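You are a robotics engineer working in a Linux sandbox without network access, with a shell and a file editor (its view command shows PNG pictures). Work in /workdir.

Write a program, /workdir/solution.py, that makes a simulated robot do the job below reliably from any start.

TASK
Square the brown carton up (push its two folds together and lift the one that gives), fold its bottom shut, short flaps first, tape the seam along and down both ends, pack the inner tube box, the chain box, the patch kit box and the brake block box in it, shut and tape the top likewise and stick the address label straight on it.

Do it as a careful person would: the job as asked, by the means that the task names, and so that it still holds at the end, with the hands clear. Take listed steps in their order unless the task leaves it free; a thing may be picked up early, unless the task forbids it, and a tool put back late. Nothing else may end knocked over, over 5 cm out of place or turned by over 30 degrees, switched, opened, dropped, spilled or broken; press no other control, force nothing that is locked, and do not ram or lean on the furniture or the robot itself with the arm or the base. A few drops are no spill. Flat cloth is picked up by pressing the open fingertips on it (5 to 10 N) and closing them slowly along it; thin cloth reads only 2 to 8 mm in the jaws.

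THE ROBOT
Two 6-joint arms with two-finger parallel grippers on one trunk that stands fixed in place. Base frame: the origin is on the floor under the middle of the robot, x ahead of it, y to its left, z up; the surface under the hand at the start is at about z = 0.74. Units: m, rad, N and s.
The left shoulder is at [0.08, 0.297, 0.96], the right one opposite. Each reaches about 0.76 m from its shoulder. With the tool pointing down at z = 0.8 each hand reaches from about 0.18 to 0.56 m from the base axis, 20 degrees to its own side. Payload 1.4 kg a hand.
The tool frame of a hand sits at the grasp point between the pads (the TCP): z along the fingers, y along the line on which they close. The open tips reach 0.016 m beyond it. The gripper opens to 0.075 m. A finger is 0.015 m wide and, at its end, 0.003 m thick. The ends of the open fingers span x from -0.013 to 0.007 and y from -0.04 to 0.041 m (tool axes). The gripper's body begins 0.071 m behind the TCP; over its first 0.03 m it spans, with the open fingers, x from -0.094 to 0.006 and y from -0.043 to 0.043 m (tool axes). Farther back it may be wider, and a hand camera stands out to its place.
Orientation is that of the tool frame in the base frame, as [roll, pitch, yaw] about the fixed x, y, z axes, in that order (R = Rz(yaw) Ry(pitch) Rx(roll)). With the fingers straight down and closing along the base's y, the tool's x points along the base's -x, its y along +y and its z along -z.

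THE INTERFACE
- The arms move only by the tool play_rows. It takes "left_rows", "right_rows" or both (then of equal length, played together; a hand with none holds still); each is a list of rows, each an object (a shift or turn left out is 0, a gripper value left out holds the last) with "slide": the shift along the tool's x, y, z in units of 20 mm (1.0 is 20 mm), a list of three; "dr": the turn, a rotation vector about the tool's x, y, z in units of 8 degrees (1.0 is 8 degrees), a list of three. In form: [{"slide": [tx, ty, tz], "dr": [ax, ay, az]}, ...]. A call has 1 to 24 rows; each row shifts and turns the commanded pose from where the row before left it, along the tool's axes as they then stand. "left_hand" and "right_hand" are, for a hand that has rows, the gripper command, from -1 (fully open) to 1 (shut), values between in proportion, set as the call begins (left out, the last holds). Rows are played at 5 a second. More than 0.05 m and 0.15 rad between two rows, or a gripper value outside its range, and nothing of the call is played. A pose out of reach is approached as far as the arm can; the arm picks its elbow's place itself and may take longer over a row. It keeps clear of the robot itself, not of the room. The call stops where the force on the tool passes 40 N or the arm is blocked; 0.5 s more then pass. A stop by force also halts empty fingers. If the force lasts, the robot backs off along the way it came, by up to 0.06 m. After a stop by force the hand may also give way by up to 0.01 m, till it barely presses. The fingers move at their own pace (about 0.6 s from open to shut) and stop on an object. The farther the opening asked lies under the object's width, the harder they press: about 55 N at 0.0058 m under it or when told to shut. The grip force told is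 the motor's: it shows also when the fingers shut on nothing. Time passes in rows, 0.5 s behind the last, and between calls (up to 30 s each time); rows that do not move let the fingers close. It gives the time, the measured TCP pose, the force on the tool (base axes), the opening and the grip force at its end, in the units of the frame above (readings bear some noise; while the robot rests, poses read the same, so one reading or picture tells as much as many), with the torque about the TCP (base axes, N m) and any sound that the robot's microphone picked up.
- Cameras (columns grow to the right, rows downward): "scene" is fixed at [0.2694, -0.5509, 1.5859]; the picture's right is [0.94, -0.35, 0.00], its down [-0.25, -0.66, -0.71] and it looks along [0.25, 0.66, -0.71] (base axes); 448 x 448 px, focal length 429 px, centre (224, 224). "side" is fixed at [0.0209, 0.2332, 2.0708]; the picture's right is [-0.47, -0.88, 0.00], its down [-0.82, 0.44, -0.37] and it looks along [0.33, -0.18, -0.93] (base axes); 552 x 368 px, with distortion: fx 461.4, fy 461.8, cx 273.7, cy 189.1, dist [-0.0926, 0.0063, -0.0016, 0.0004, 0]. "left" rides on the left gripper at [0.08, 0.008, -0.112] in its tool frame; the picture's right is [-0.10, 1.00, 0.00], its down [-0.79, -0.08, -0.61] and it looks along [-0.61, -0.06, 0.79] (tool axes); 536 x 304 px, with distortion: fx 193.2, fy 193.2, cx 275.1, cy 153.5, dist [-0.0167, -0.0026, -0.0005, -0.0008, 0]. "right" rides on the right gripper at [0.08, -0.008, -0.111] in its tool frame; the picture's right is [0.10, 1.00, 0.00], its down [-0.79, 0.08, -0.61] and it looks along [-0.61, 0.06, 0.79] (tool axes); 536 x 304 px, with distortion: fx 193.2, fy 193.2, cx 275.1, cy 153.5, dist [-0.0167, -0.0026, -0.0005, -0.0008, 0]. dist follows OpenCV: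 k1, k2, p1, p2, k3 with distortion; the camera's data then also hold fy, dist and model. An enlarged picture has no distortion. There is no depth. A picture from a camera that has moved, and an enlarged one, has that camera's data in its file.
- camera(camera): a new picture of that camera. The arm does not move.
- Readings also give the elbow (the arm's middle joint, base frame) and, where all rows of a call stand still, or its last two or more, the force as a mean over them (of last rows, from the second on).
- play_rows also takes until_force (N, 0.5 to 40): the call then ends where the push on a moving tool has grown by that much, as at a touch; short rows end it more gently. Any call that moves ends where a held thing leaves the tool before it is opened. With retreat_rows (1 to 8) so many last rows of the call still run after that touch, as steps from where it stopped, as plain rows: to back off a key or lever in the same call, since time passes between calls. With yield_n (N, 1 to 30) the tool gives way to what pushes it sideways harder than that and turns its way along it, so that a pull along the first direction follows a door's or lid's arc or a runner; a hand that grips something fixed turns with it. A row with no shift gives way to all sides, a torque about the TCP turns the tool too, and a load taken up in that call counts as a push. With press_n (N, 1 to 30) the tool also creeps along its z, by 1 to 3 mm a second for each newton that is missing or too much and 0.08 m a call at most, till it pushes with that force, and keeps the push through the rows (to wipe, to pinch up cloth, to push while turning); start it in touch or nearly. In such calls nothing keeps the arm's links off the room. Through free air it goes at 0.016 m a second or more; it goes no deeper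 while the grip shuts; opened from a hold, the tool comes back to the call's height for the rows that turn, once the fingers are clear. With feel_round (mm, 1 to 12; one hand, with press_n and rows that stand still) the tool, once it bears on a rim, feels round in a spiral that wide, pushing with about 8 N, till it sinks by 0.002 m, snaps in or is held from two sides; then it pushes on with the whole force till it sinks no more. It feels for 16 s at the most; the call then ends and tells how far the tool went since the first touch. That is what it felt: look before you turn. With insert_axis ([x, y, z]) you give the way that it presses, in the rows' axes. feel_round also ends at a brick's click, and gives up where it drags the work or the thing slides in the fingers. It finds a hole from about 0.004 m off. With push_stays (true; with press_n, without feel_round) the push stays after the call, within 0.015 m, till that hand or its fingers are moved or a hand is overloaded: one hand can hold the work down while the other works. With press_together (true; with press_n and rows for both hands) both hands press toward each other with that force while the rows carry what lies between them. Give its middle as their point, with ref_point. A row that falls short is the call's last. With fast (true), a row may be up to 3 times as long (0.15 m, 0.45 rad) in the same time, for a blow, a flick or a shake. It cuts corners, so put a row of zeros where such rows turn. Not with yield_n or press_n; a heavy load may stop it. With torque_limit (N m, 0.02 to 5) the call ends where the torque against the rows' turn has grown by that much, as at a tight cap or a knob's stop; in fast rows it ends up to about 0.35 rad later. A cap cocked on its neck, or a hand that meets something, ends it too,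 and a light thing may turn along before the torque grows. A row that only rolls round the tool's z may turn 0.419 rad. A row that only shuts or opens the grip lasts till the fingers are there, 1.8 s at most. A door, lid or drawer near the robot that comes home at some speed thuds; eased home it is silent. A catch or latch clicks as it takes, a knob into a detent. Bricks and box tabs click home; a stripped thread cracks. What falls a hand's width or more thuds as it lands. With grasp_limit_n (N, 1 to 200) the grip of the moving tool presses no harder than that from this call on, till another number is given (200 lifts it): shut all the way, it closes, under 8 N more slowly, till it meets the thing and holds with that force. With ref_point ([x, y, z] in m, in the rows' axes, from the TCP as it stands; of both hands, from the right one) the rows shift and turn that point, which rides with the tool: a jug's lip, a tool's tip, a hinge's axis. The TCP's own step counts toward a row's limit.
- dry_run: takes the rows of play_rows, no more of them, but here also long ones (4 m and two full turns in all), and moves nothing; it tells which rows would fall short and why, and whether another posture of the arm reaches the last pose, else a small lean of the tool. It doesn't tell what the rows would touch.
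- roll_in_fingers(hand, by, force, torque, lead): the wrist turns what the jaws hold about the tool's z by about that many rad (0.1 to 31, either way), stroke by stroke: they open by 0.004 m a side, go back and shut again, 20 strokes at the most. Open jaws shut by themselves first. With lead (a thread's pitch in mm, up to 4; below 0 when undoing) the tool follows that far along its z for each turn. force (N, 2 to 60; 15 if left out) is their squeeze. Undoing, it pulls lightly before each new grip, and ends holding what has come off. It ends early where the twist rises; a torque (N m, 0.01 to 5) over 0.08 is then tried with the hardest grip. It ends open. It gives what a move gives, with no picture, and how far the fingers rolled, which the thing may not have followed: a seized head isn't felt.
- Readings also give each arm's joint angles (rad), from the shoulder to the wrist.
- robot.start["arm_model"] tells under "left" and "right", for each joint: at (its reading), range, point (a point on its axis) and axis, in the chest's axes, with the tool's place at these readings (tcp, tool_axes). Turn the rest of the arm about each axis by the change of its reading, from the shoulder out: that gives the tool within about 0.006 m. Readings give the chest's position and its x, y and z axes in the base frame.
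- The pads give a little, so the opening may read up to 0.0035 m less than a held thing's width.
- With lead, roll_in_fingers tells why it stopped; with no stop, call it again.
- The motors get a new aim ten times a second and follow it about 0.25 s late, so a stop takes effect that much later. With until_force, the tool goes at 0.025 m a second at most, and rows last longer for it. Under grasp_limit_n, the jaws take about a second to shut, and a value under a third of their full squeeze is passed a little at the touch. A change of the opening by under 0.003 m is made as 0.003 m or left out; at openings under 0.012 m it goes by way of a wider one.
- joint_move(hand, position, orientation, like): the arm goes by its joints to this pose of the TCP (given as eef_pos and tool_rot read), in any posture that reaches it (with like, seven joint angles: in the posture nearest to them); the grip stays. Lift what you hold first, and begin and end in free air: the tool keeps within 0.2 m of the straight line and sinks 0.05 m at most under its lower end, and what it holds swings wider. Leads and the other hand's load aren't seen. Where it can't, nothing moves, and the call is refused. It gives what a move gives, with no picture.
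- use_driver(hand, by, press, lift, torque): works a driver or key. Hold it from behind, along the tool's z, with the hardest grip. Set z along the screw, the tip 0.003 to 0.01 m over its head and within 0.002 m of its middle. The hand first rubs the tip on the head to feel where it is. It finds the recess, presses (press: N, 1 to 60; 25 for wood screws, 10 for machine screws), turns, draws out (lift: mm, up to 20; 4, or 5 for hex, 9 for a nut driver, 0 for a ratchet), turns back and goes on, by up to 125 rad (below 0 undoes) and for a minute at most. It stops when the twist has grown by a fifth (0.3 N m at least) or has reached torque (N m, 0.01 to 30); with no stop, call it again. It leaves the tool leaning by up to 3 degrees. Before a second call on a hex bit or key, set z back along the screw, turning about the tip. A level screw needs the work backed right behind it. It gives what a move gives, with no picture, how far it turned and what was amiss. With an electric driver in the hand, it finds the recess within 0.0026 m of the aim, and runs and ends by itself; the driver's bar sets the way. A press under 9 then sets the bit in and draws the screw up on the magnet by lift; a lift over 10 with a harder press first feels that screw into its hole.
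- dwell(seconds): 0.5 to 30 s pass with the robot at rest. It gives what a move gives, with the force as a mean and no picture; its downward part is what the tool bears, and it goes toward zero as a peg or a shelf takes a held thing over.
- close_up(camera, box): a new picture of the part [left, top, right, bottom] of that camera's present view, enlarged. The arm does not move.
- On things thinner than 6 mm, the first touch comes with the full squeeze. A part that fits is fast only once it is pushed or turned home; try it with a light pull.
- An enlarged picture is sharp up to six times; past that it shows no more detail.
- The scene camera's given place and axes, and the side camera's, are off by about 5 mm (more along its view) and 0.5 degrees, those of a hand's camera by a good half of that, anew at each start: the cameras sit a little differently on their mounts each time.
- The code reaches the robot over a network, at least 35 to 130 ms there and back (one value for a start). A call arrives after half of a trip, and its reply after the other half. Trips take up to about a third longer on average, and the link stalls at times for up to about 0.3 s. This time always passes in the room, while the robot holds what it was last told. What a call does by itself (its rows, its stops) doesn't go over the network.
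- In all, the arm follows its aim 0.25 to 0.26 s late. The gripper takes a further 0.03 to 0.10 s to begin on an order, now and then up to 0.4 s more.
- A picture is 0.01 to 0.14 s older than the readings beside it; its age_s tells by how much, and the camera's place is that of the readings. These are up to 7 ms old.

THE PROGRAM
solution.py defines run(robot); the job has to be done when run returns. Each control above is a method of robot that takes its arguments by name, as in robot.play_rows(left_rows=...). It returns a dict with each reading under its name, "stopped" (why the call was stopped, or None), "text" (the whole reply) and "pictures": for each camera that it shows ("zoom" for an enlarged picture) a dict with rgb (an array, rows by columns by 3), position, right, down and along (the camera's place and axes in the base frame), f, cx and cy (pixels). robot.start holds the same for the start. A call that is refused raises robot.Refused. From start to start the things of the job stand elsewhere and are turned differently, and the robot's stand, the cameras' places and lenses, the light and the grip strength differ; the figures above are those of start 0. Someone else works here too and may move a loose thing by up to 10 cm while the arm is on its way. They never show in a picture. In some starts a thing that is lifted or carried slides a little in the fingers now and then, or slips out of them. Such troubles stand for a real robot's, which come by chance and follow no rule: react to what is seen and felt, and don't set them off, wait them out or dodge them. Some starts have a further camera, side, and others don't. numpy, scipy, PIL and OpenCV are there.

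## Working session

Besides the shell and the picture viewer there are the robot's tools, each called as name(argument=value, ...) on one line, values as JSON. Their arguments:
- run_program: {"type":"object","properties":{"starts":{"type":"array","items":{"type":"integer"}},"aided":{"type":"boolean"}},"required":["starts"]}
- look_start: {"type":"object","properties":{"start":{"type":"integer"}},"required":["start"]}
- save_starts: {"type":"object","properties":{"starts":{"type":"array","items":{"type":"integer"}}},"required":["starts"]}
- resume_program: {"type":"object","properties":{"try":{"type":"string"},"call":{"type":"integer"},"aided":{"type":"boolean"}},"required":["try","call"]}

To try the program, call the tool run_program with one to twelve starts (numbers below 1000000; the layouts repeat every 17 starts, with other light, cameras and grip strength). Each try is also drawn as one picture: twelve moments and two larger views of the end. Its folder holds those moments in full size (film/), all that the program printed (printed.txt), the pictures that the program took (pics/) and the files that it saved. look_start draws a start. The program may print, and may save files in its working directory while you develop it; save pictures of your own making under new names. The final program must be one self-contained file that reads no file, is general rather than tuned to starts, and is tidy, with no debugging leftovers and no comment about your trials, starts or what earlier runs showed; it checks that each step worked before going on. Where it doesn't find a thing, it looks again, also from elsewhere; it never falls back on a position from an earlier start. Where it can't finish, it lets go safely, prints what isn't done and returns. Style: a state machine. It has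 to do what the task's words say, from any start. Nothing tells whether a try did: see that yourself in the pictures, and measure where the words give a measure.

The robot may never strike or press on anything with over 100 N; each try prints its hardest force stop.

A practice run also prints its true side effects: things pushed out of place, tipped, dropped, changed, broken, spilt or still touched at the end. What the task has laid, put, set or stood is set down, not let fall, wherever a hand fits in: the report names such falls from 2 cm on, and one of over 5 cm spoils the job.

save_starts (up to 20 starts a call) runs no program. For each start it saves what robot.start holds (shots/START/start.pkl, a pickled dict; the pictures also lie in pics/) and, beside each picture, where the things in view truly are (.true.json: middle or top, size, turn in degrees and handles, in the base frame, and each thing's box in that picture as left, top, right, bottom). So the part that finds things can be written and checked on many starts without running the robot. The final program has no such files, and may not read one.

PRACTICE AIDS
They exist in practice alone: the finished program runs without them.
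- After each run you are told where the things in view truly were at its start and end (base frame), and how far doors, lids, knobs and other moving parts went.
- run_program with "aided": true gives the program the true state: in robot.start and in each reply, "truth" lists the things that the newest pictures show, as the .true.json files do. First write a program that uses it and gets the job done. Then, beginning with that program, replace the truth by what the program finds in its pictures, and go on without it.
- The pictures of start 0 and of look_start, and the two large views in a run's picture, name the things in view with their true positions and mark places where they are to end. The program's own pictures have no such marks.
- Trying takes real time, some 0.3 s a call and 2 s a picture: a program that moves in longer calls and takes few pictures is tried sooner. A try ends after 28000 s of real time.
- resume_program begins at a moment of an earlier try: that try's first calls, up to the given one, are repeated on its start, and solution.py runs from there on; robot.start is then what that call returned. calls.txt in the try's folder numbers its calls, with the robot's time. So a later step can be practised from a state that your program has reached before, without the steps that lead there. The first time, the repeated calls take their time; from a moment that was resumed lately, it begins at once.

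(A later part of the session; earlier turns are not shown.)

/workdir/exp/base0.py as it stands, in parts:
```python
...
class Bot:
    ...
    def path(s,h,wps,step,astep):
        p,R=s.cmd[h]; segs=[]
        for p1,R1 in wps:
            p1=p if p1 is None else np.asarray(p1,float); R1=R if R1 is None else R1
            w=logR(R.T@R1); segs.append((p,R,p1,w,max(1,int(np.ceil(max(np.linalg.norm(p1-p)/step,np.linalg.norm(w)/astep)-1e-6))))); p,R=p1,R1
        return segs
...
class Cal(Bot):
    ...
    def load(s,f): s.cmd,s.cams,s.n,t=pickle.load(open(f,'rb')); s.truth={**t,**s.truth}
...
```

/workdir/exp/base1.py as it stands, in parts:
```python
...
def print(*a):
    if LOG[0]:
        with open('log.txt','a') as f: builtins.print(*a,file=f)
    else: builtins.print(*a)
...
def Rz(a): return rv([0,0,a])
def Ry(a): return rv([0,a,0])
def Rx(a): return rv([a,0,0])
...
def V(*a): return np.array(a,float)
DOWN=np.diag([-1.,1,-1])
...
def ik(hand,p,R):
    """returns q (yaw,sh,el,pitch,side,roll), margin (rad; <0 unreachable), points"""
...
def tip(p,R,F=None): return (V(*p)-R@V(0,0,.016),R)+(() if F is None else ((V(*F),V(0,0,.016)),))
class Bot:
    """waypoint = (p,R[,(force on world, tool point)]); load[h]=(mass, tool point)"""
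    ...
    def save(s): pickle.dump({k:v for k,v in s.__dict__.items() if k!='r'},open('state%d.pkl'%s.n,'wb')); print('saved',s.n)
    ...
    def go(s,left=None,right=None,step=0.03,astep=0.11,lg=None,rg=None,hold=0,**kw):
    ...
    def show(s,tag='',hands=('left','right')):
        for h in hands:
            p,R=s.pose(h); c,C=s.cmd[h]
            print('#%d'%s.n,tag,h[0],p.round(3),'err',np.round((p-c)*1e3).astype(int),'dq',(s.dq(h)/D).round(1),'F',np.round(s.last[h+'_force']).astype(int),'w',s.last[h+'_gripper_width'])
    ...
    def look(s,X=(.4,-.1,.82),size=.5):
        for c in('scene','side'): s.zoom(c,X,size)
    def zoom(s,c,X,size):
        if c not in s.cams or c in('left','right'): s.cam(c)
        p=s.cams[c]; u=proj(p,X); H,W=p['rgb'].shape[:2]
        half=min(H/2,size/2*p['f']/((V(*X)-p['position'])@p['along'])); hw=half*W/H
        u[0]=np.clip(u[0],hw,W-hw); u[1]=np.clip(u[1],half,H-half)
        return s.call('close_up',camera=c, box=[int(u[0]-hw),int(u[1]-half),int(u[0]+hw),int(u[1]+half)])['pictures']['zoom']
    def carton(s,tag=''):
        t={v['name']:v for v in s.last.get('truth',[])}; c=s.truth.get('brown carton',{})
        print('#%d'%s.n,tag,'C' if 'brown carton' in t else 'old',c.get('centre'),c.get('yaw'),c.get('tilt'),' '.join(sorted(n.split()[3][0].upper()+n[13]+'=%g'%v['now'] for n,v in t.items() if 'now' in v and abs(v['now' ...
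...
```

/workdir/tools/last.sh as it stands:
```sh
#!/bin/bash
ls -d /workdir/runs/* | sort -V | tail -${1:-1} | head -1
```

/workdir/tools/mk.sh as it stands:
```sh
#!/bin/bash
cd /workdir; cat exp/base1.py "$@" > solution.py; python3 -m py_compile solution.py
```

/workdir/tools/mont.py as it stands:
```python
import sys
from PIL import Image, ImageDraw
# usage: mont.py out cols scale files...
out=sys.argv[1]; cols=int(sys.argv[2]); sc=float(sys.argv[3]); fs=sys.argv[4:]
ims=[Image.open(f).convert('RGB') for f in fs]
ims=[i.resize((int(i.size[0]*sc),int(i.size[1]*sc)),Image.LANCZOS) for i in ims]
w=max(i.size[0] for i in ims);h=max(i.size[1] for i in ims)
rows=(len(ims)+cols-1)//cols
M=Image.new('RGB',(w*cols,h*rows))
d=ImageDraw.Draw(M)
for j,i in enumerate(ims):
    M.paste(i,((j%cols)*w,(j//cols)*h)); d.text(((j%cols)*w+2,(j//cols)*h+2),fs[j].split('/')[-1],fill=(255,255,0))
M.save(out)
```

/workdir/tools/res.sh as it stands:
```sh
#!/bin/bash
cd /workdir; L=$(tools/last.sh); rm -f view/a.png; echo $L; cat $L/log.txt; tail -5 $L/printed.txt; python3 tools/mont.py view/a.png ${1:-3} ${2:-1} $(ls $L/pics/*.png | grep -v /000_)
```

```bash
cd /workdir; tools/res.sh 4 1
```

```text
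/workdir/runs/016_start14
#60 100 C [0.411, -0.135, 0.743] -92.0 1 Wb=77.8 Wl=102.2 Wr=102.2
#60  r [ 0.406 -0.223  0.912] err [-3  8  7] dq [ 0.1 -0.3 -0.3  1.2  3.  -0.1] F [ 3 -1  6] w 0.0
#61 110 C [0.411, -0.136, 0.744] -92.0 1 Wb=69.3 Wl=110.7 Wr=110.7
#61  r [ 0.406 -0.201  0.906] err [-3  5  7] dq [-0.1 -0.1 -0.7  1.6  2.2 -0.4] F [-1 -1  7] w 0.0
#62  C [0.411, -0.137, 0.742] -92.0 0 Wb=69.9 Wl=110.1 Wr=110.1
#63  C [0.411, -0.137, 0.742] -92.0 0 Wb=69.9 Wl=110.1 Wr=110.1
#64 120 C [0.411, -0.137, 0.742] -92.0 0 Wb=60.5 Wl=119.5 Wr=119.5
#64  r [ 0.406 -0.179  0.895] err [-3  3  6] dq [ 0.  -0.4 -0.3  1.   1.5 -0.5] F [ 0 -1  5] w 0.0
#65 130 C [0.411, -0.136, 0.742] -92.0 0 Wb=52 Wl=128 Wr=128
#65  r [ 0.406 -0.161  0.879] err [-3  0  4] dq [-0.  -0.1 -0.6  1.5  0.5 -0.8] F [ 0 -1  2] w 0.0
#66 140 C [0.411, -0.131, 0.742] -92.0 0 Wb=45 Wl=135 Wr=135
#66  r [ 0.406 -0.142  0.864] err [-3  0  6] dq [-0.2 -0.3 -0.8  2.   0.8 -0.7] F [ 3 -5 12] w 0.0
#67 145 C [0.41, -0.117, 0.742] -92.0 0 Wb=45 Wl=135 Wr=135
#67  r [ 0.404 -0.132  0.86 ] err [-5  2 12] dq [-0.3 -1.1 -0.6  2.5  1.8 -0.1] F [ 1 -7 18] w 0.0
#70 130 C [0.41, -0.116, 0.742] -92.0 0 Wb=55.3 Wl=124.7 Wr=124.7
#70  r [ 0.409 -0.158  0.873] err [ 0  2 -2] dq [ 0.3  0.2  0.3 -0.6 -0.   0.7] F [ 0  0 -2] w 0.0
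#71 110 C [0.41, -0.116, 0.742] -92.0 0 Wb=76.7 Wl=103.3 Wr=103.3
#71  r [ 0.409 -0.205  0.897] err [ 0  1 -3] dq [ 0.2 -0.1  0.7 -1.  -0.5  0.9] F [ 0  0 -3] w 0.0
#72 100 C [0.41, -0.116, 0.742] -92.0 0 Wb=86.8 Wl=93.2 Wr=93.2
#72  r [ 0.411 -0.23   0.905] err [2 1 0] dq [ 0.3  0.  -0.3 -0.2 -0.5  0.6] F [-7  1 -1] w 0.0
#73 90 C [0.41, -0.116, 0.742] -92.0 0 Wb=94 Wl=86 Wr=86
#73  r [ 0.409 -0.257  0.907] err [0 1 1] dq [ 0.2 -0.4  0.3 -0.4 -0.5  0.6] F [-6  2 -1] w 0.0
#74 80 C [0.41, -0.116, 0.742] -92.0 0 Wb=94.2 Wl=85.8 Wr=85.8
#74  r [ 0.408 -0.282  0.904] err [-1  1  1] dq [ 0.3 -0.8  0.9 -0.8 -0.4  0.6] F [-7  3  0] w 0.0
#75 70 C [0.41, -0.116, 0.742] -92.0 0 Wb=94.2 Wl=85.8 Wr=85.8
#75  r [ 0.41  -0.305  0.896] err [1 2 1] dq [ 0.4 -0.7  0.7 -0.9 -0.2  0.8] F [-6  2  0] w 0.0
#76  C [0.41, -0.116, 0.742] -92.0 0 Wb=94.2 Wl=85.8 Wr=85.8
saved 76
```

```bash
cd /workdir
cat > /tmp/t.py <<'E'
import sys; sys.path.insert(0,'exp')
from base1 import *
for c in((.41,-.116),(.25,-.15),(.5,-.1),(.3,0)):
  print(c)
  for t in(25,40,55,70):
    o=[]
    for pit in(90,75,60,45,30,0,-15,-30,-45):
        z=.825 if pit>50 else .89
        o.append('%d:%.1f,%.1f'%(pit,*[ik(h,*tip((c[0],c[1]+s*.113,z),Ry(-pit*D)@Rx(-s*t*D)@DOWN))[1] for h,s in(('left',1),('right',-1))]))
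    print(t,'  '.join(o))
E
python3 /tmp/t.py
```

```text
(0.41, -0.116)
25 90:-0.3,-0.9  75:0.2,-0.2  60:0.6,0.2  45:0.9,0.6  30:1.2,0.9  0:0.6,0.4  -15:0.2,0.1  -30:-0.6,-0.3  -45:-1.5,-0.7
40 90:-0.4,-0.7  75:0.1,0.0  60:0.5,0.4  45:0.8,0.7  30:1.0,0.8  0:0.9,0.4  -15:0.5,0.1  -30:0.1,-0.2  -45:-0.5,-0.7
55 90:-0.3,-0.5  75:0.0,0.3  60:0.4,0.4  45:0.8,0.4  30:0.9,0.5  0:0.7,0.3  -15:0.6,0.1  -30:0.5,-0.2  -45:0.2,-0.5
70 90:-0.2,-0.3  75:0.0,0.1  60:0.3,0.1  45:0.6,0.2  30:0.6,0.3  0:0.4,0.1  -15:0.4,-0.1  -30:0.3,-0.3  -45:0.2,-0.5
(0.25, -0.15)
25 90:-0.5,-2.4  75:0.3,-1.4  60:0.4,-0.2  45:0.7,0.2  30:0.8,0.4  0:0.9,0.5  -15:0.7,0.3  -30:0.5,0.2  -45:0.2,-0.0
40 90:-0.6,-1.1  75:-0.1,0.0  60:0.3,0.1  45:0.5,0.4  30:0.6,0.5  0:0.9,0.4  -15:0.9,0.3  -30:0.7,0.1  -45:0.5,-0.0
55 90:-0.8,-1.1  75:-0.4,-0.3  60:0.0,0.3  45:0.3,0.4  30:0.4,0.5  0:0.7,0.3  -15:0.7,0.2  -30:0.5,0.1  -45:0.4,-0.0
70 90:-0.7,-1.1  75:-0.5,-0.6  60:-0.2,-0.2  45:0.3,0.1  30:0.4,0.1  0:0.5,0.1  -15:0.6,0.1  -30:0.5,0.0  -45:0.3,-0.1
(0.5, -0.1)
25 90:-0.1,-0.4  75:0.4,0.2  60:0.8,0.6  45:1.2,1.0  30:1.1,1.1  0:-0.2,0.2  -15:-1.5,-0.8  -30:-2.6,-1.9  -45:-3.7,-2.9
40 90:-0.1,-0.3  75:0.3,0.3  60:0.7,0.7  45:1.1,0.8  30:1.1,0.8  0:0.5,0.2  -15:-0.7,-0.6  -30:-1.7,-1.6  -45:-2.7,-2.4
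55 90:-0.1,-0.1  75:0.3,0.4  60:0.6,0.4  45:0.8,0.5  30:0.8,0.5  0:0.6,0.1  -15:0.3,-0.5  -30:-0.8,-1.2  -45:-1.6,-1.9
70 90:0.1,0.0  75:0.3,0.1  60:0.6,0.2  45:0.5,0.2  30:0.5,0.3  0:0.4,-0.2  -15:0.3,-0.5  -30:0.3,-0.9  -45:-0.1,-1.3
(0.3, 0)
25 90:-1.4,-1.4  75:-0.6,-0.6  60:-0.0,-0.0  45:0.3,0.3  30:0.6,0.6  0:0.8,0.8  -15:0.5,0.5  -30:0.2,0.2  -45:-0.0,-0.0
40 90:-1.5,-1.5  75:-0.9,-0.9  60:-0.1,-0.1  45:0.3,0.3  30:0.5,0.5  0:0.9,0.9  -15:0.6,0.6  -30:0.4,0.4  -45:0.1,0.1
55 90:-1.3,-1.3  75:-0.7,-0.7  60:0.0,0.0  45:0.2,0.2  30:0.4,0.4  0:0.6,0.6  -15:0.6,0.6  -30:0.5,0.5  -45:0.2,0.2
70 90:-0.9,-0.9  75:-0.5,-0.5  60:0.0,0.0  45:0.3,0.3  30:0.4,0.4  0:0.3,0.3  -15:0.3,0.3  -30:0.3,0.3  -45:0.3,0.3
```

```bash
cd /workdir; cat > exp/e7.py <<'E'
def run(robot):
    b=Bot(robot,'/workdir/runs/016_start14/state76.pkl')
    t=45
    def both(c,yaw,pit,gap,F=0,dz=0):
        Z=Rz(yaw*D)
        return {h:tip(V(*c)+Z@V(0,s*(.1135+gap),dz),Z@Ry(-pit*D)@Rx(-s*t*D)@DOWN,Z@V(0,-s*F,0)) for h,s in(('left',1),('right',-1))}
    c=V(.41-.03,-.121,.825)
    b.go(**both(c,-2,20,.04,dz=.1)); b.go(**both(c,-2,45,.025)); b.go(**both(c,-2,45,.002),step=.008); b.carton(); b.show()
    b.go(**both(c,-2,45,.002,4)); b.carton(); b.show(); b.look(); b.save()
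    for dz in(.03,.06,.11):
        b.go(**both(c+V(0,0,dz),-2,45,.002,4),step=.01); b.carton(dz)
    b.show()
    for pit in(25,5,-15):
        b.go(**both(c+V(0,0,.11),-2,pit,.002,4),step=.01); b.carton(pit)
    b.show(); b.look(); b.save()
E
tools/mk.sh exp/e7.py
```

```text
(no output)
```

resume_program(try="016_start14", call=76, aided=true)

```text
start 14: the program ran to its end; ended at 161 s after 14 calls; force stops 0; side effects: none; picture: runs/017_start14/film.png
truly, at the start (base frame, m): brown carton middle [0.4, -0.04, 0.742], turned -90.0 degrees; inner tube box middle [0.32, 0.155, 0.761], turned 2.0 degrees; brown carton inside top [0.355, -0.04, 0.823], turned -90.0 degrees; chain box middle [0.298, 0.248, 0.755], turned 59.0 degrees; patch kit box middle [0.45, 0.15, 0.752], turned -93.0 degrees; brake block box middle [0.423, 0.265, 0.755], turned -76.0 degrees; address label middle [0.575, 0.19, 0.815], turned -90.0 degrees; brown carton left bottom flap middle [0.313, -0.01, 0.748], turned to 0.0 degrees (shut 90.0, open 0.0); brown carton front bottom flap middle [0.309, -0.04, 0.742], turned to 0.0 degrees (shut 90.0, open 0.0); brown carton back bottom flap middle [0.309, -0.2, 0.751], turned to 0.0 degrees (shut 90.0, open 0.0); brown carton left wall middle [0.4, -0.01, 0.748], turned to 2.0 degrees (shut 90.0, open 0.0); brown carton right bottom flap middle [0.312, -0.23, 0.745], turned to -0.0 degrees (shut 90.0, open 0.0); brown carton back wall middle [0.4, -0.2, 0.751], turned to 178.0 degrees (shut 90.0, open 0.0); brown carton right wall middle [0.4, -0.23, 0.745], turned to 2.0 degrees (shut 90.0, open 0.0); brown carton left top flap middle [0.487, -0.01, 0.748], turned to 0.0 degrees (shut 90.0, open 0.0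); brown carton front top flap middle [0.491, -0.04, 0.742], turned to 0.0 degrees (shut 90.0, open 0.0)
truly, at the end (base frame, m): brown carton middle [0.407, -0.106, 0.742], turned -94.0 degrees; inner tube box middle [0.32, 0.155, 0.761], turned 2.0 degrees; chain box middle [0.298, 0.248, 0.755], turned 59.0 degrees; patch kit box middle [0.45, 0.15, 0.752], turned -93.0 degrees; brake block box middle [0.423, 0.265, 0.755], turned -76.0 degrees; address label middle [0.575, 0.19, 0.815], turned -90.0 degrees; brown carton back wall middle [0.405, -0.135, 0.903], turned to 100.5 degrees (shut 90.0, open 0.0); brown carton left wall middle [0.413, -0.009, 0.823], turned to 79.5 degrees (shut 90.0, open 0.0); brown carton right wall middle [0.399, -0.232, 0.822], turned to 79.5 degrees (shut 90.0, open 0.0); brown carton back bottom flap middle [0.314, -0.13, 0.903], turned to 0.0 degrees (shut 90.0, open 0.0); brown carton left bottom flap middle [0.326, -0.004, 0.823], turned to 0.0 degrees (shut 90.0, open 0.0); brown carton right bottom flap middle [0.312, -0.227, 0.822], turned to 0.1 degrees (shut 90.0, open 0.0); brown carton back top flap middle [0.496, -0.141, 0.903], turned to 0.0 degrees (shut 90.0, open 0.0); brown carton left top flap middle [0.5, -0.015, 0.823], turned to 0.0 degrees (shut 90.0, open 0.0); brown carton right top flap middle [0.487, -0.238, 0.822], turned to -0.0 degrees (shut 90.0, open 0.0); brown carton front bottom flap middle [0.316, -0.101, 0.742], turned to 0.2 degrees (shut 90.0, open 0.0)
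truly, parts that move: brown carton left bottom flap turns from 90 (shut) to 0 (open) degrees: 0 at the start, 0 to 0 on the way, 0 at the end; brown carton front bottom flap turns from 90 (shut) to 0 (open) degrees: 0 at the start, 0 to 0.2 on the way, 0.2 at the end; brown carton back bottom flap turns from 90 (shut) to 0 (open) degrees: 0 at the start, 0 to 0 on the way, 0 at the end; brown carton left wall turns from 90 (shut) to 0 (open) degrees: 2 at the start, 2 to 135 on the way, 79.5 at the end; brown carton right bottom flap turns from 90 (shut) to 0 (open) degrees: -0 at the start, -0 to 0.1 on the way, 0.1 at the end; brown carton back wall turns from 90 (shut) to 0 (open) degrees: 178 at the start, 45 to 178 on the way, 100.5 at the end; brown carton right wall turns from 90 (shut) to 0 (open) degrees: 2 at the start, 2 to 135 on the way, 79.5 at the end; brown carton left top flap turns from 90 (shut) to 0 (open) degrees: 0 at the start, 0 to 0 on the way, 0 at the end
```

```bash
cd /workdir; tools/res.sh 4 .8
```

```text
/workdir/runs/017_start14
#79  C [0.411, -0.115, 0.742] -92.0 0 Wb=94.2 Wl=85.8 Wr=85.8
#79  l [0.376 0.007 0.833] err [-1  1  0] dq [ 0.2 -0.2 -0.   0.5 -0.6  1.1] F [-2  2  3] w 0.0
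#79  r [ 0.364 -0.246  0.832] err [-3  2 -1] dq [ 0.   0.2 -0.3  1.6  0.7 -1.1] F [ 4 -3 -3] w 0.0
#80  C [0.411, -0.115, 0.742] -92.0 0 Wb=94.2 Wl=85.8 Wr=85.8
#80  l [0.376 0.005 0.834] err [ 0 -1  1] dq [0.4 0.2 0.  2.  1.6 1.3] F [0 3 3] w 0.0
#80  r [ 0.365 -0.245  0.833] err [-3  3  0] dq [-0.1 -0.1 -0.1  0.1 -2.2 -1.1] F [ 0 -4 -1] w 0.0
saved 82
#83 0.03 C [0.41, -0.118, 0.756] -91.0 8 Wb=101.3 Wl=78.7 Wr=78.7
#84 0.06 C [0.41, -0.116, 0.765] -92.0 12 Wb=106.5 Wl=73.5 Wr=73.5
#85 0.11 C [0.407, -0.106, 0.742] -94.0 0 Wb=100.5 Wl=79.5 Wr=79.5
#85  l [ 0.377 -0.003  0.951] err [ 1 -9  8] dq [-0.   0.4  0.5 -1.8  0.4  0.7] F [ 0  0 -3] w 0.0
#85  r [ 0.364 -0.241  0.946] err [-4  7  3] dq [-0.1  0.2  0.1 -0.7 -0.3 -0.4] F [ 0  1 -3] w 0.0
#86 25 C [0.407, -0.106, 0.742] -94.0 0 Wb=100.5 Wl=79.5 Wr=79.5
#87 5 C [0.407, -0.106, 0.742] -94.0 0 Wb=100.5 Wl=79.5 Wr=79.5
#88 -15 C [0.407, -0.106, 0.742] -94.0 0 Wb=100.5 Wl=79.5 Wr=79.5
#88  l [ 0.394 -0.002  0.949] err [ 6 -7  3] dq [-0.1 -0.3  0.3 -2.   1.2  0.4] F [-7  2  0] w 0.0
#88  r [ 0.384 -0.239  0.951] err [5 8 5] dq [ 0.1 -0.4  0.2 -1.5  0.5 -0.5] F [-6  1  0] w 0.0
saved 90
```

View /workdir/view/a.png

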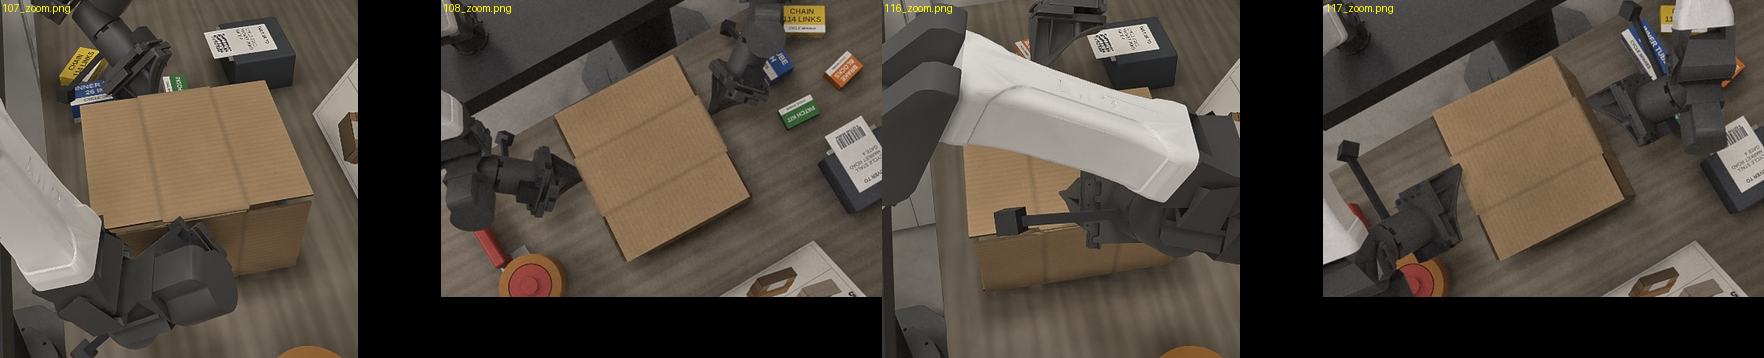

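```bash
cd /workdir; cat > exp/e7.py <<'E'
def both(c,yaw,pit,gap,F=0,dz=0,t=50):
    Z=Rz(yaw*D)
    return {h:tip(V(*c)+Z@V(0,s*(.1135+.005+gap),dz),Z@Ry(-pit*D)@Rx(-s*t*D)@Rz(-s*90*D)@DOWN,Z@V(0,-s*F,0)) for h,s in(('left',1),('right',-1))}
def run(robot):
    b=Bot(robot,'/workdir/runs/016_start14/state76.pkl')
    c=V(.41-.01,-.121,.825)
    b.go(**both(c,-2,20,.06,dz=.1),lg=.07,rg=.07); b.go(**both(c,-2,60,.025)); b.go(**both(c,-2,60,.002),step=.008); b.carton(); b.show()
    b.go(**both(c,-2,60,.002,7)); b.carton(); b.show(); b.look(); b.save()
    for dz in(.03,.09):
        b.go(**both(c+V(0,0,dz),-2,60,.002,7),step=.01); b.carton(dz)
    b.show()
    for pit in(30,0,-30):
        b.go(**both(V(.35,-.09,.915),-2,pit,.002,7),step=.01); b.carton(pit)
    b.show(); b.look(); b.save()
    b.go(**both(V(.35,-.09,.878),-2,pit,.002,7),step=.01); b.carton(pit)
    b.go(**both(V(.35,-.09,.878),-2,pit,.02,0),step=.01); b.carton(pit)
    b.go(**both(V(.35,-.09,.95),-2,0,.04,0)); b.carton(pit); b.look(); b.save()
E
tools/mk.sh exp/e7.py; python3 -c "
from solution import *
for c in((.4,-.121,.825),(.35,-.09,.9),(.3,0,.9)):
  for pit in(75,60,45,0,-15,-30,-45): print(c,pit,[ik(h,*w[:2])[1].round(2) for h,w in both(c,-2,pit,0).items()])"
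```

```text
(0.4, -0.121, 0.825) 75 [np.float64(-0.19), np.float64(-0.37)]
(0.4, -0.121, 0.825) 60 [np.float64(0.23), np.float64(0.18)]
(0.4, -0.121, 0.825) 45 [np.float64(0.56), np.float64(0.27)]
(0.4, -0.121, 0.825) 0 [np.float64(0.78), np.float64(0.31)]
(0.4, -0.121, 0.825) -15 [np.float64(0.66), np.float64(0.34)]
(0.4, -0.121, 0.825) -30 [np.float64(0.56), np.float64(0.04)]
(0.4, -0.121, 0.825) -45 [np.float64(0.07), np.float64(-0.29)]
(0.35, -0.09, 0.9) 75 [np.float64(-0.02), np.float64(-0.16)]
(0.35, -0.09, 0.9) 60 [np.float64(0.24), np.float64(0.02)]
(0.35, -0.09, 0.9) 45 [np.float64(0.39), np.float64(0.25)]
(0.35, -0.09, 0.9) 0 [np.float64(0.78), np.float64(0.43)]
(0.35, -0.09, 0.9) -15 [np.float64(0.66), np.float64(0.28)]
(0.35, -0.09, 0.9) -30 [np.float64(0.47), np.float64(0.02)]
(0.35, -0.09, 0.9) -45 [np.float64(0.1), np.float64(-0.24)]
(0.3, 0, 0.9) 75 [np.float64(-0.72), np.float64(-0.97)]
(0.3, 0, 0.9) 60 [np.float64(-0.09), np.float64(-0.12)]
(0.3, 0, 0.9) 45 [np.float64(0.11), np.float64(0.07)]
(0.3, 0, 0.9) 0 [np.float64(0.7), np.float64(0.69)]
(0.3, 0, 0.9) -15 [np.float64(0.61), np.float64(0.64)]
(0.3, 0, 0.9) -30 [np.float64(0.32), np.float64(0.43)]
(0.3, 0, 0.9) -45 [np.float64(0.03), np.float64(0.14)]
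```

```bash
cd /workdir; sed -i 's/,-2,60,/,-2,55,/g; s/(30,0,-30)/(25,-5,-35)/; s/\.35,-\.09/.345,-.04/g' exp/e7.py; tools/mk.sh exp/e7.py
```

```text
(no output)
```

resume_program(try="016_start14", call=76, aided=true)

```text
start 14: the program ran to its end; ended at 146 s after 0 calls; force stops 0; side effects: none; picture: runs/018_start14/film.png
truly, at the start (base frame, m): brown carton middle [0.4, -0.04, 0.742], turned -90.0 degrees; inner tube box middle [0.32, 0.155, 0.761], turned 2.0 degrees; brown carton inside top [0.355, -0.04, 0.823], turned -90.0 degrees; chain box middle [0.298, 0.248, 0.755], turned 59.0 degrees; patch kit box middle [0.45, 0.15, 0.752], turned -93.0 degrees; brake block box middle [0.423, 0.265, 0.755], turned -76.0 degrees; address label middle [0.575, 0.19, 0.815], turned -90.0 degrees; brown carton left bottom flap middle [0.313, -0.01, 0.748], turned to 0.0 degrees (shut 90.0, open 0.0); brown carton front bottom flap middle [0.309, -0.04, 0.742], turned to 0.0 degrees (shut 90.0, open 0.0); brown carton back bottom flap middle [0.309, -0.2, 0.751], turned to 0.0 degrees (shut 90.0, open 0.0); brown carton left wall middle [0.4, -0.01, 0.748], turned to 2.0 degrees (shut 90.0, open 0.0); brown carton right bottom flap middle [0.312, -0.23, 0.745], turned to -0.0 degrees (shut 90.0, open 0.0); brown carton back wall middle [0.4, -0.2, 0.751], turned to 178.0 degrees (shut 90.0, open 0.0); brown carton right wall middle [0.4, -0.23, 0.745], turned to 2.0 degrees (shut 90.0, open 0.0); brown carton left top flap middle [0.487, -0.01, 0.748], turned to 0.0 degrees (shut 90.0, open 0.0); brown carton front top flap middle [0.491, -0.04, 0.742], turned to 0.0 degrees (shut 90.0, open 0.0)
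truly, at the end (base frame, m): inner tube box middle [0.32, 0.155, 0.761], turned 2.0 degrees; chain box middle [0.298, 0.248, 0.755], turned 59.0 degrees; patch kit box middle [0.45, 0.15, 0.752], turned -93.0 degrees; brake block box middle [0.423, 0.265, 0.755], turned -76.0 degrees; address label middle [0.575, 0.19, 0.815], turned -90.0 degrees; brown carton right wall middle [0.406, -0.234, 0.823], turned to 85.8 degrees (shut 90.0, open 0.0); brown carton right top flap middle [0.494, -0.237, 0.823], turned to -0.0 degrees (shut 90.0, open 0.0); brown carton right bottom flap middle [0.319, -0.231, 0.823], turned to 0.1 degrees (shut 90.0, open 0.0); red tape gun middle [0.448, -0.433, 0.769], turned 5.0 degrees; brown carton left wall middle [0.413, -0.01, 0.824], turned to 85.8 degrees (shut 90.0, open 0.0); brown carton back wall middle [0.41, -0.128, 0.905], turned to 94.2 degrees (shut 90.0, open 0.0); brown carton left bottom flap middle [0.326, -0.008, 0.824], turned to 0.0 degrees (shut 90.0, open 0.0); brown carton left top flap middle [0.501, -0.013, 0.824], turned to 0.0 degrees (shut 90.0, open 0.0); brown carton back top flap middle [0.501, -0.131, 0.905], turned to 0.0 degrees (shut 90.0, open 0.0); brown carton back bottom flap middle [0.318, -0.125, 0.905], turned to 0.0 degrees (shut 90.0, open 0.0); label feeder middle [0.601, 0.19, 0.777], turned -90.0 degrees
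truly, parts that move: brown carton left bottom flap turns from 90 (shut) to 0 (open) degrees: 0 at the start, 0 to 0 on the way, 0 at the end; brown carton front bottom flap turns from 90 (shut) to 0 (open) degrees: 0 at the start, 0 to 0 on the way, 0 at the end; brown carton back bottom flap turns from 90 (shut) to 0 (open) degrees: 0 at the start, 0 to 0 on the way, 0 at the end; brown carton left wall turns from 90 (shut) to 0 (open) degrees: 2 at the start, 2 to 85.8 on the way, 85.8 at the end; brown carton right bottom flap turns from 90 (shut) to 0 (open) degrees: -0 at the start, -0 to 0.1 on the way, 0.1 at the end; brown carton back wall turns from 90 (shut) to 0 (open) degrees: 178 at the start, 94.2 to 178 on the way, 94.2 at the end; brown carton right wall turns from 90 (shut) to 0 (open) degrees: 2 at the start, 2 to 85.8 on the way, 85.8 at the end; brown carton left top flap turns from 90 (shut) to 0 (open) degrees: 0 at the start, 0 to 0 on the way, 0 at the end
```

```bash
cd /workdir; tools/res.sh 4 .8
```

```text
/workdir/runs/018_start14
LIMIT right [ 0.3898 -0.3115  0.9347] [-0.3536  0.172   1.9538  1.0959  0.8869 -2.0755]ls: cannot access '/workdir/runs/018_start14/pics/*.png': No such file or directory
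Traceback (most recent call last):
  File "/workdir/tools/mont.py", line 7, in <module>
    w=max(i.size[0] for i in ims);h=max(i.size[1] for i in ims)
ValueError: max() iterable argument is empty
```

View /workdir/view/a.png

```text
The path /workdir/view/a.png does not exist. Please provide a valid path.
```

```bash
cd /workdir; sed -i 's/both(c,-2,20,.06,dz=.1)/both(c,-2,10,.03,dz=.07)/' exp/e7.py; tools/mk.sh exp/e7.py
cat > tools/mock.py <<'E'
import sys,os; sys.path.insert(0,'/workdir'); os.chdir('/tmp')
import solution as S
from solution import *
class R: start={}
def call(s,name,**k):
    s.n+=1; s.last=dict(s.last)
    for h in s.sent:
        s.last[h+'_eef_pos']=s.sent[h][0]; s.last[h+'_tool_rot']=Rot.from_matrix(s.sent[h][1]).as_euler('xyz')
    s.last['stopped']=None; return s.last
Bot.call=call
for n in('look','zoom','show','carton','save','cam'): setattr(Bot,n,lambda *a,**k:None)
S.print=builtins.print
if len(sys.argv)>1: R.start=pickle.load(open('/workdir/shots/%s/start.pkl'%sys.argv[1],'rb'))
run(R()); builtins.print('mock ok')
E
python3 tools/mock.py
```

```text
mock ok
```

resume_program(try="016_start14", call=76, aided=true)

```text
start 14: the program ran to its end; ended at 169 s after 18 calls; force stops 0; side effects: none; picture: runs/019_start14/film.png
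truly, at the start (base frame, m): brown carton middle [0.4, -0.04, 0.742], turned -90.0 degrees; inner tube box middle [0.32, 0.155, 0.761], turned 2.0 degrees; brown carton inside top [0.355, -0.04, 0.823], turned -90.0 degrees; chain box middle [0.298, 0.248, 0.755], turned 59.0 degrees; patch kit box middle [0.45, 0.15, 0.752], turned -93.0 degrees; brake block box middle [0.423, 0.265, 0.755], turned -76.0 degrees; address label middle [0.575, 0.19, 0.815], turned -90.0 degrees; brown carton left bottom flap middle [0.313, -0.01, 0.748], turned to 0.0 degrees (shut 90.0, open 0.0); brown carton front bottom flap middle [0.309, -0.04, 0.742], turned to 0.0 degrees (shut 90.0, open 0.0); brown carton back bottom flap middle [0.309, -0.2, 0.751], turned to 0.0 degrees (shut 90.0, open 0.0); brown carton left wall middle [0.4, -0.01, 0.748], turned to 2.0 degrees (shut 90.0, open 0.0); brown carton right bottom flap middle [0.312, -0.23, 0.745], turned to -0.0 degrees (shut 90.0, open 0.0); brown carton back wall middle [0.4, -0.2, 0.751], turned to 178.0 degrees (shut 90.0, open 0.0); brown carton right wall middle [0.4, -0.23, 0.745], turned to 2.0 degrees (shut 90.0, open 0.0); brown carton left top flap middle [0.487, -0.01, 0.748], turned to 0.0 degrees (shut 90.0, open 0.0); brown carton front top flap middle [0.491, -0.04, 0.742], turned to 0.0 degrees (shut 90.0, open 0.0)
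truly, at the end (base frame, m): brown carton middle [0.396, -0.062, 0.742], turned -96.0 degrees; inner tube box middle [0.32, 0.155, 0.761], turned 2.0 degrees; brown carton inside top [0.351, -0.057, 0.823], turned -96.0 degrees; chain box middle [0.298, 0.248, 0.755], turned 59.0 degrees; patch kit box middle [0.45, 0.15, 0.752], turned -93.0 degrees; brake block box middle [0.423, 0.265, 0.755], turned -76.0 degrees; address label middle [0.575, 0.19, 0.815], turned -90.0 degrees; brown carton back wall middle [0.385, -0.159, 0.872], turned to 127.6 degrees (shut 90.0, open 0.0); brown carton back bottom flap middle [0.294, -0.149, 0.872], turned to 0.1 degrees (shut 90.0, open 0.0); brown carton right bottom flap middle [0.291, -0.211, 0.806], turned to 0.7 degrees (shut 90.0, open 0.0); brown carton right wall middle [0.378, -0.221, 0.806], turned to 52.4 degrees (shut 90.0, open 0.0); brown carton back top flap middle [0.475, -0.169, 0.872], turned to 0.0 degrees (shut 90.0, open 0.0); brown carton left bottom flap middle [0.316, 0.01, 0.808], turned to 0.0 degrees (shut 90.0, open 0.0); brown carton left wall middle [0.402, 0.001, 0.808], turned to 52.4 degrees (shut 90.0, open 0.0); brown carton right top flap middle [0.465, -0.231, 0.806], turned to -0.0 degrees (shut 90.0, open 0.0); brown carton left top flap middle [0.489, -0.009, 0.808], turned to 0.0 degrees (shut 90.0, open 0.0)
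truly, parts that move: brown carton left bottom flap turns from 90 (shut) to 0 (open) degrees: 0 at the start, 0 to 0 on the way, 0 at the end; brown carton front bottom flap turns from 90 (shut) to 0 (open) degrees: 0 at the start, 0 to 1.3 on the way, 1.3 at the end; brown carton back bottom flap turns from 90 (shut) to 0 (open) degrees: 0 at the start, 0 to 0.1 on the way, 0.1 at the end; brown carton left wall turns from 90 (shut) to 0 (open) degrees: 2 at the start, 2 to 88.5 on the way, 52.4 at the end; brown carton right bottom flap turns from 90 (shut) to 0 (open) degrees: -0 at the start, -0 to 0.7 on the way, 0.7 at the end; brown carton back wall turns from 90 (shut) to 0 (open) degrees: 178 at the start, 91.5 to 178 on the way, 127.6 at the end; brown carton right wall turns from 90 (shut) to 0 (open) degrees: 2 at the start, 2 to 88.5 on the way, 52.4 at the end; brown carton left top flap turns from 90 (shut) to 0 (open) degrees: 0 at the start, 0 to 0 on the way, 0 at the end
```

```bash
cd /workdir; tools/res.sh 4 .8
```

```text
/workdir/runs/019_start14
#79  C [0.41, -0.115, 0.742] -92.0 0 Wb=94 Wl=86 Wr=86
#79  l [0.398 0.011 0.835] err [ 2 -1  4] dq [ 0.3  0.1  0.  -1.1 -0.7  1. ] F [-2  2  3] w 0.07
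#79  r [ 0.384 -0.252  0.831] err [-3  2  0] dq [-0.1 -0.8 -0.1  2.3  0.7 -1. ] F [ 0 -2  3] w 0.07
#80  C [0.414, -0.117, 0.742] -90.0 0 Wb=92 Wl=88 Wr=88
#80  l [0.396 0.007 0.836] err [ 0 -5  5] dq [0.5 0.2 0.3 1.8 3.8 0.9] F [-2  9  2] w 0.07
#80  r [ 0.383 -0.248  0.833] err [-4  6  2] dq [-0.2 -0.5  0.1 -0.3 -4.1 -0. ] F [ 0 -7  1] w 0.07
saved 82
#83 0.03 C [0.417, -0.12, 0.742] -90.0 0 Br=0.7 Wb=91.5 Wl=88.5 Wr=88.5
#84 0.09 C [0.419, -0.119, 0.742] -91.0 0 Br=0.7 Wb=91.9 Wl=88.1 Wr=88.1
#84  l [0.395 0.004 0.928] err [-1 -8  7] dq [0.2 0.5 0.4 0.4 3.5 0.9] F [ 1  6 -4] w 0.07
#84  r [ 0.387 -0.251  0.923] err [0 2 2] dq [-0.7  0.1 -0.3 -0.8 -4.1 -1.4] F [ 1 -4 -4] w 0.07
#85 25 C [0.4, -0.095, 0.742] -97.0 0 Br=0.7 Wb=93.7 Wl=86.3 Wr=86.3
#86 -5 C [0.4, -0.095, 0.742] -97.0 0 Br=0.7 Wb=94.2 Wl=85.8 Wr=85.8
#87 -35 C [0.4, -0.095, 0.742] -97.0 0 Br=0.7 Wb=104.8 Wl=75.2 Wr=75.2
#87  l [0.365 0.078 0.928] err [ 10 -14   5] dq [-0.  -0.2  0.1 -1.9  1.2 -0.6] F [-6  0  0] w 0.07
#87  r [ 0.357 -0.155  0.933] err [10 17  9] dq [ 0.1 -0.6  0.2 -1.7  0.8  0.1] F [-4  1  2] w 0.07
saved 89
#90 -35 C [0.4, -0.095, 0.742] -97.0 0 Bf=1.3 Br=0.7 Wb=97.6 Wl=82.4 Wr=82.4
#91 -35 C [0.4, -0.095, 0.743] -97.0 1 Bf=1.3 Br=0.7 Wb=109.9 Wl=70.1 Wr=70.1
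#92 -35 C [0.396, -0.062, 0.742] -96.0 0 Br=0.7 Wb=127.6 Wl=52.4 Wr=52.4
saved 94
```

View /workdir/view/a.png

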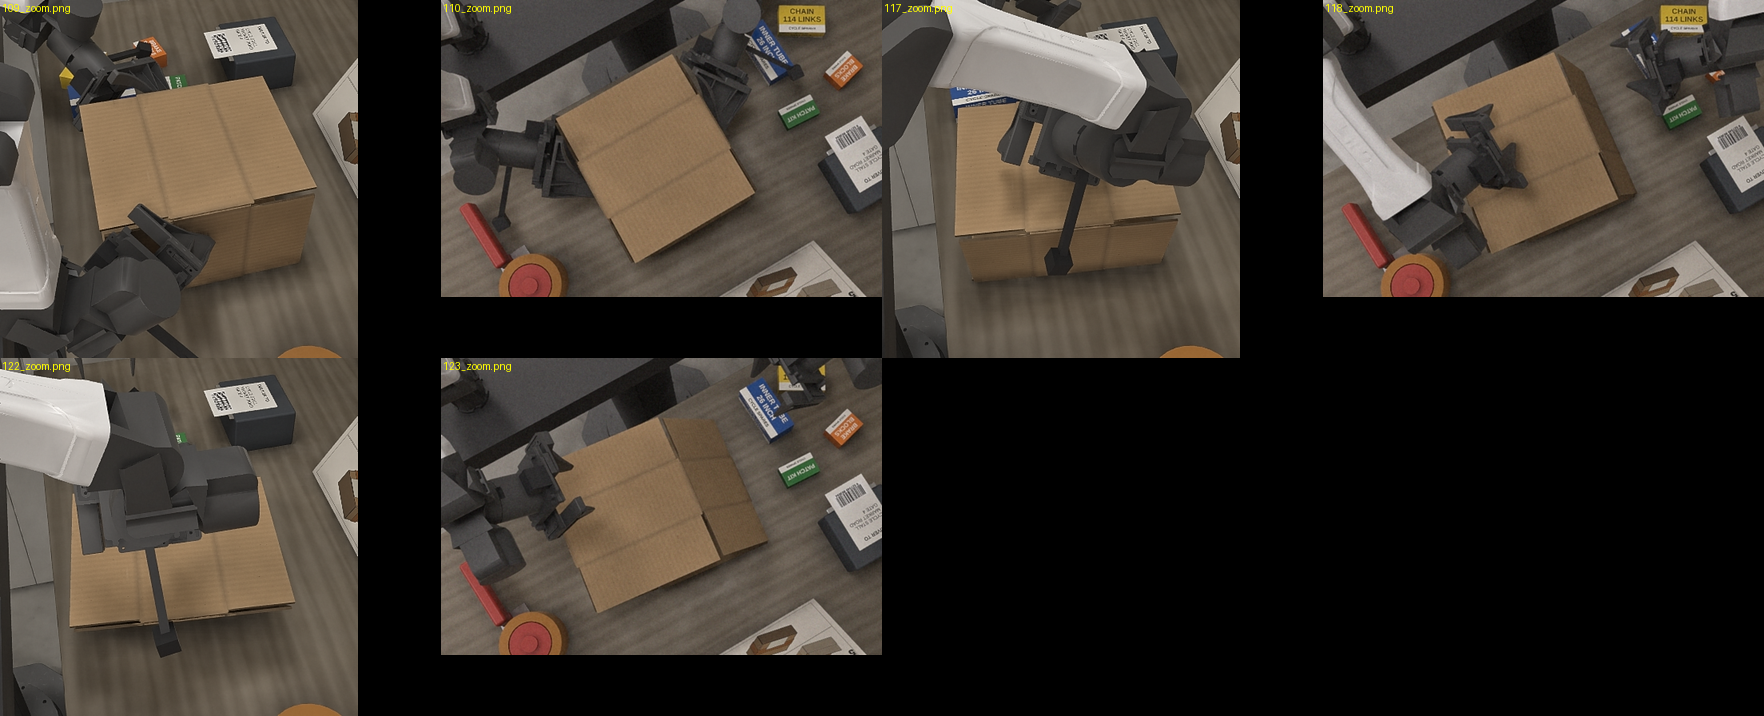

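```bash
cd /workdir; cat > exp/e8.py <<'E'
def run(robot):
    b=Bot(robot,'/workdir/runs/019_start14/state82.pkl')
    c=V(.41-.01,-.121,.825)
    for F in(7,10,13,17):
        b.go(**both(c,-2,55,.002,F)); b.carton(F)
        b.go(**both(c,-2,55,.002,F,dz=.02),step=.004); b.carton(F); b.show()
        b.call('dwell',seconds=3); b.carton()
        b.go(**both(c,-2,55,.002,F),step=.004); b.carton(F)
    b.zoom('right',V(.39,-.233,.825),.2)
    b.zoom('left',V(.39,-.007,.825),.2)
    b.zoom('side',V(.39,-.233,.825),.2)
    b.zoom('side',V(.39,-.007,.825),.2)
E
tools/mk.sh exp/e7.py exp/e8.py; python3 tools/mock.py
```

```text
mock ok
```

resume_program(try="019_start14", call=82, aided=true)

```text
start 14: the program ran to its end; ended at 188 s after 22 calls; force stops 0; side effects: spares carton right is still touched; spares carton left is still touched; spares carton right bottom is still touched; picture: runs/020_start14/film.png
truly, at the start (base frame, m): brown carton middle [0.4, -0.04, 0.742], turned -90.0 degrees; inner tube box middle [0.32, 0.155, 0.761], turned 2.0 degrees; brown carton inside top [0.355, -0.04, 0.823], turned -90.0 degrees; chain box middle [0.298, 0.248, 0.755], turned 59.0 degrees; patch kit box middle [0.45, 0.15, 0.752], turned -93.0 degrees; brake block box middle [0.423, 0.265, 0.755], turned -76.0 degrees; address label middle [0.575, 0.19, 0.815], turned -90.0 degrees; brown carton left bottom flap middle [0.313, -0.01, 0.748], turned to 0.0 degrees (shut 90.0, open 0.0); brown carton front bottom flap middle [0.309, -0.04, 0.742], turned to 0.0 degrees (shut 90.0, open 0.0); brown carton back bottom flap middle [0.309, -0.2, 0.751], turned to 0.0 degrees (shut 90.0, open 0.0); brown carton left wall middle [0.4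, -0.01, 0.748], turned to 2.0 degrees (shut 90.0, open 0.0); brown carton right bottom flap middle [0.312, -0.23, 0.745], turned to -0.0 degrees (shut 90.0, open 0.0); brown carton back wall middle [0.4, -0.2, 0.751], turned to 178.0 degrees (shut 90.0, open 0.0); brown carton right wall middle [0.4, -0.23, 0.745], turned to 2.0 degrees (shut 90.0, open 0.0); brown carton left top flap middle [0.487, -0.01, 0.748], turned to 0.0 degrees (shut 90.0, open 0.0); brown carton front top flap middle [0.491, -0.04, 0.742], turned to 0.0 degrees (shut 90.0, open 0.0)
truly, at the end (base frame, m): brown carton middle [0.417, -0.123, 0.742], turned -93.0 degrees; inner tube box middle [0.32, 0.155, 0.761], turned 2.0 degrees; chain box middle [0.298, 0.248, 0.755], turned 59.0 degrees; patch kit box middle [0.45, 0.15, 0.752], turned -93.0 degrees; brake block box middle [0.423, 0.265, 0.755], turned -76.0 degrees; address label middle [0.575, 0.19, 0.815], turned -90.0 degrees; brown carton left wall middle [0.422, -0.011, 0.824], turned to 90.2 degrees (shut 90.0, open 0.0); brown carton right wall middle [0.412, -0.234, 0.824], turned to 90.2 degrees (shut 90.0, open 0.0); brown carton right bottom flap middle [0.324, -0.23, 0.824], turned to 0.5 degrees (shut 90.0, open 0.0); brown carton left bottom flap middle [0.334, -0.007, 0.824], turned to 0.0 degrees (shut 90.0, open 0.0); brown carton left top flap middle [0.509, -0.015, 0.824], turned to 0.0 degrees (shut 90.0, open 0.0); brown carton right top flap middle [0.499, -0.238, 0.824], turned to -0.0 degrees (shut 90.0, open 0.0); brown carton back wall middle [0.417, -0.122, 0.905], turned to 89.8 degrees (shut 90.0, open 0.0); brown carton back bottom flap middle [0.325, -0.118, 0.905], turned to 0.0 degrees (shut 90.0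, open 0.0); brown carton front bottom flap middle [0.325, -0.119, 0.742], turned to 0.2 degrees (shut 90.0, open 0.0); brown carton back top flap middle [0.508, -0.126, 0.905], turned to 0.0 degrees (shut 90.0, open 0.0)
truly, parts that move: brown carton left bottom flap turns from 90 (shut) to 0 (open) degrees: 0 at the start, 0 to 0 on the way, 0 at the end; brown carton front bottom flap turns from 90 (shut) to 0 (open) degrees: 0 at the start, 0 to 0.2 on the way, 0.2 at the end; brown carton back bottom flap turns from 90 (shut) to 0 (open) degrees: 0 at the start, 0 to 0 on the way, 0 at the end; brown carton left wall turns from 90 (shut) to 0 (open) degrees: 2 at the start, 2 to 90.2 on the way, 90.2 at the end; brown carton right bottom flap turns from 90 (shut) to 0 (open) degrees: -0 at the start, -0 to 0.5 on the way, 0.5 at the end; brown carton back wall turns from 90 (shut) to 0 (open) degrees: 178 at the start, 89.8 to 178 on the way, 89.8 at the end; brown carton right wall turns from 90 (shut) to 0 (open) degrees: 2 at the start, 2 to 90.2 on the way, 90.2 at the end; brown carton left top flap turns from 90 (shut) to 0 (open) degrees: 0 at the start, 0 to 0 on the way, 0 at the end
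```

```bash
cd /workdir; tools/res.sh 3 1
```

```text
/workdir/runs/020_start14
#83 7 C [0.414, -0.117, 0.742] -90.0 0 Wb=92 Wl=88 Wr=88
#84 7 C [0.416, -0.119, 0.742] -90.0 0 Wb=91.7 Wl=88.4 Wr=88.4
#84  l [0.397 0.005 0.858] err [ 1 -7  7] dq [0.5 0.6 0.1 0.9 3.8 0.9] F [ 2  4 -4] w 0.07
#84  r [ 0.386 -0.249  0.852] err [-1  4  1] dq [-0.3  0.2 -0.1 -1.4 -4.3 -0.1] F [ 1 -4 -5] w 0.07
#85  C [0.416, -0.119, 0.742] -90.0 0 Wb=91.6 Wl=88.4 Wr=88.4
#86 7 C [0.414, -0.119, 0.742] -91.0 0 Wb=91.3 Wl=88.7 Wr=88.7
#87 10 C [0.415, -0.119, 0.742] -91.0 0 Wb=91.4 Wl=88.7 Wr=88.6
#88 10 C [0.417, -0.12, 0.742] -90.0 0 Wb=90.8 Wl=89.2 Wr=89.2
#88  l [0.397 0.005 0.859] err [ 1 -7  8] dq [0.7 0.7 0.4 1.6 5.9 0.7] F [ 3  7 -5] w 0.07
#88  r [ 0.385 -0.249  0.853] err [-2  5  2] dq [-0.5 -0.4 -0.4 -0.4 -6.4 -0.7] F [ 1 -6 -4] w 0.07
#89  C [0.416, -0.121, 0.742] -91.0 0 Wb=90.7 Wl=89.3 Wr=89.3
#90 10 C [0.414, -0.12, 0.742] -92.0 0 Wb=90.5 Wl=89.5 Wr=89.5
#91 13 C [0.415, -0.121, 0.742] -92.0 0 Wb=90.6 Wl=89.4 Wr=89.4
#92 13 C [0.419, -0.122, 0.742] -91.0 0 Wb=90.5 Wl=89.5 Wr=89.5
#92  l [0.397 0.003 0.861] err [ 1 -9 10] dq [0.9 0.6 0.4 3.  7.7 0.9] F [ 4 11 -6] w 0.07
#92  r [ 0.386 -0.248  0.855] err [-1  6  4] dq [-0.6 -0.3 -0.1 -2.4 -8.6 -0.1] F [ -1 -13  -5] w 0.07
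#93  C [0.419, -0.122, 0.742] -91.0 0 Wb=90.4 Wl=89.6 Wr=89.6
#94 13 C [0.415, -0.122, 0.742] -93.0 0 Wb=90 Wl=90 Wr=90
#95 17 C [0.417, -0.122, 0.742] -92.0 0 Wb=90.2 Wl=89.9 Wr=89.8
#96 17 C [0.419, -0.123, 0.742] -91.0 0 Wb=90.1 Wl=89.9 Wr=89.9
#96  l [0.398 0.001 0.862] err [  1 -11  11] dq [ 1.1  0.9  0.5  4.2 10.5  1.1] F [ 2 19 -5] w 0.07
#96  r [ 0.384 -0.247  0.854] err [-2  6  3] dq [ -1.   -0.3  -0.1  -2.7 -11.5  -0.6] F [  2 -17  -5] w 0.07
#97  C [0.419, -0.123, 0.742] -92.0 0 Wb=90 Wl=90 Wr=90
#98 17 C [0.416, -0.123, 0.742] -93.0 0 Wb=89.8 Wl=90.2 Wr=90.2
```

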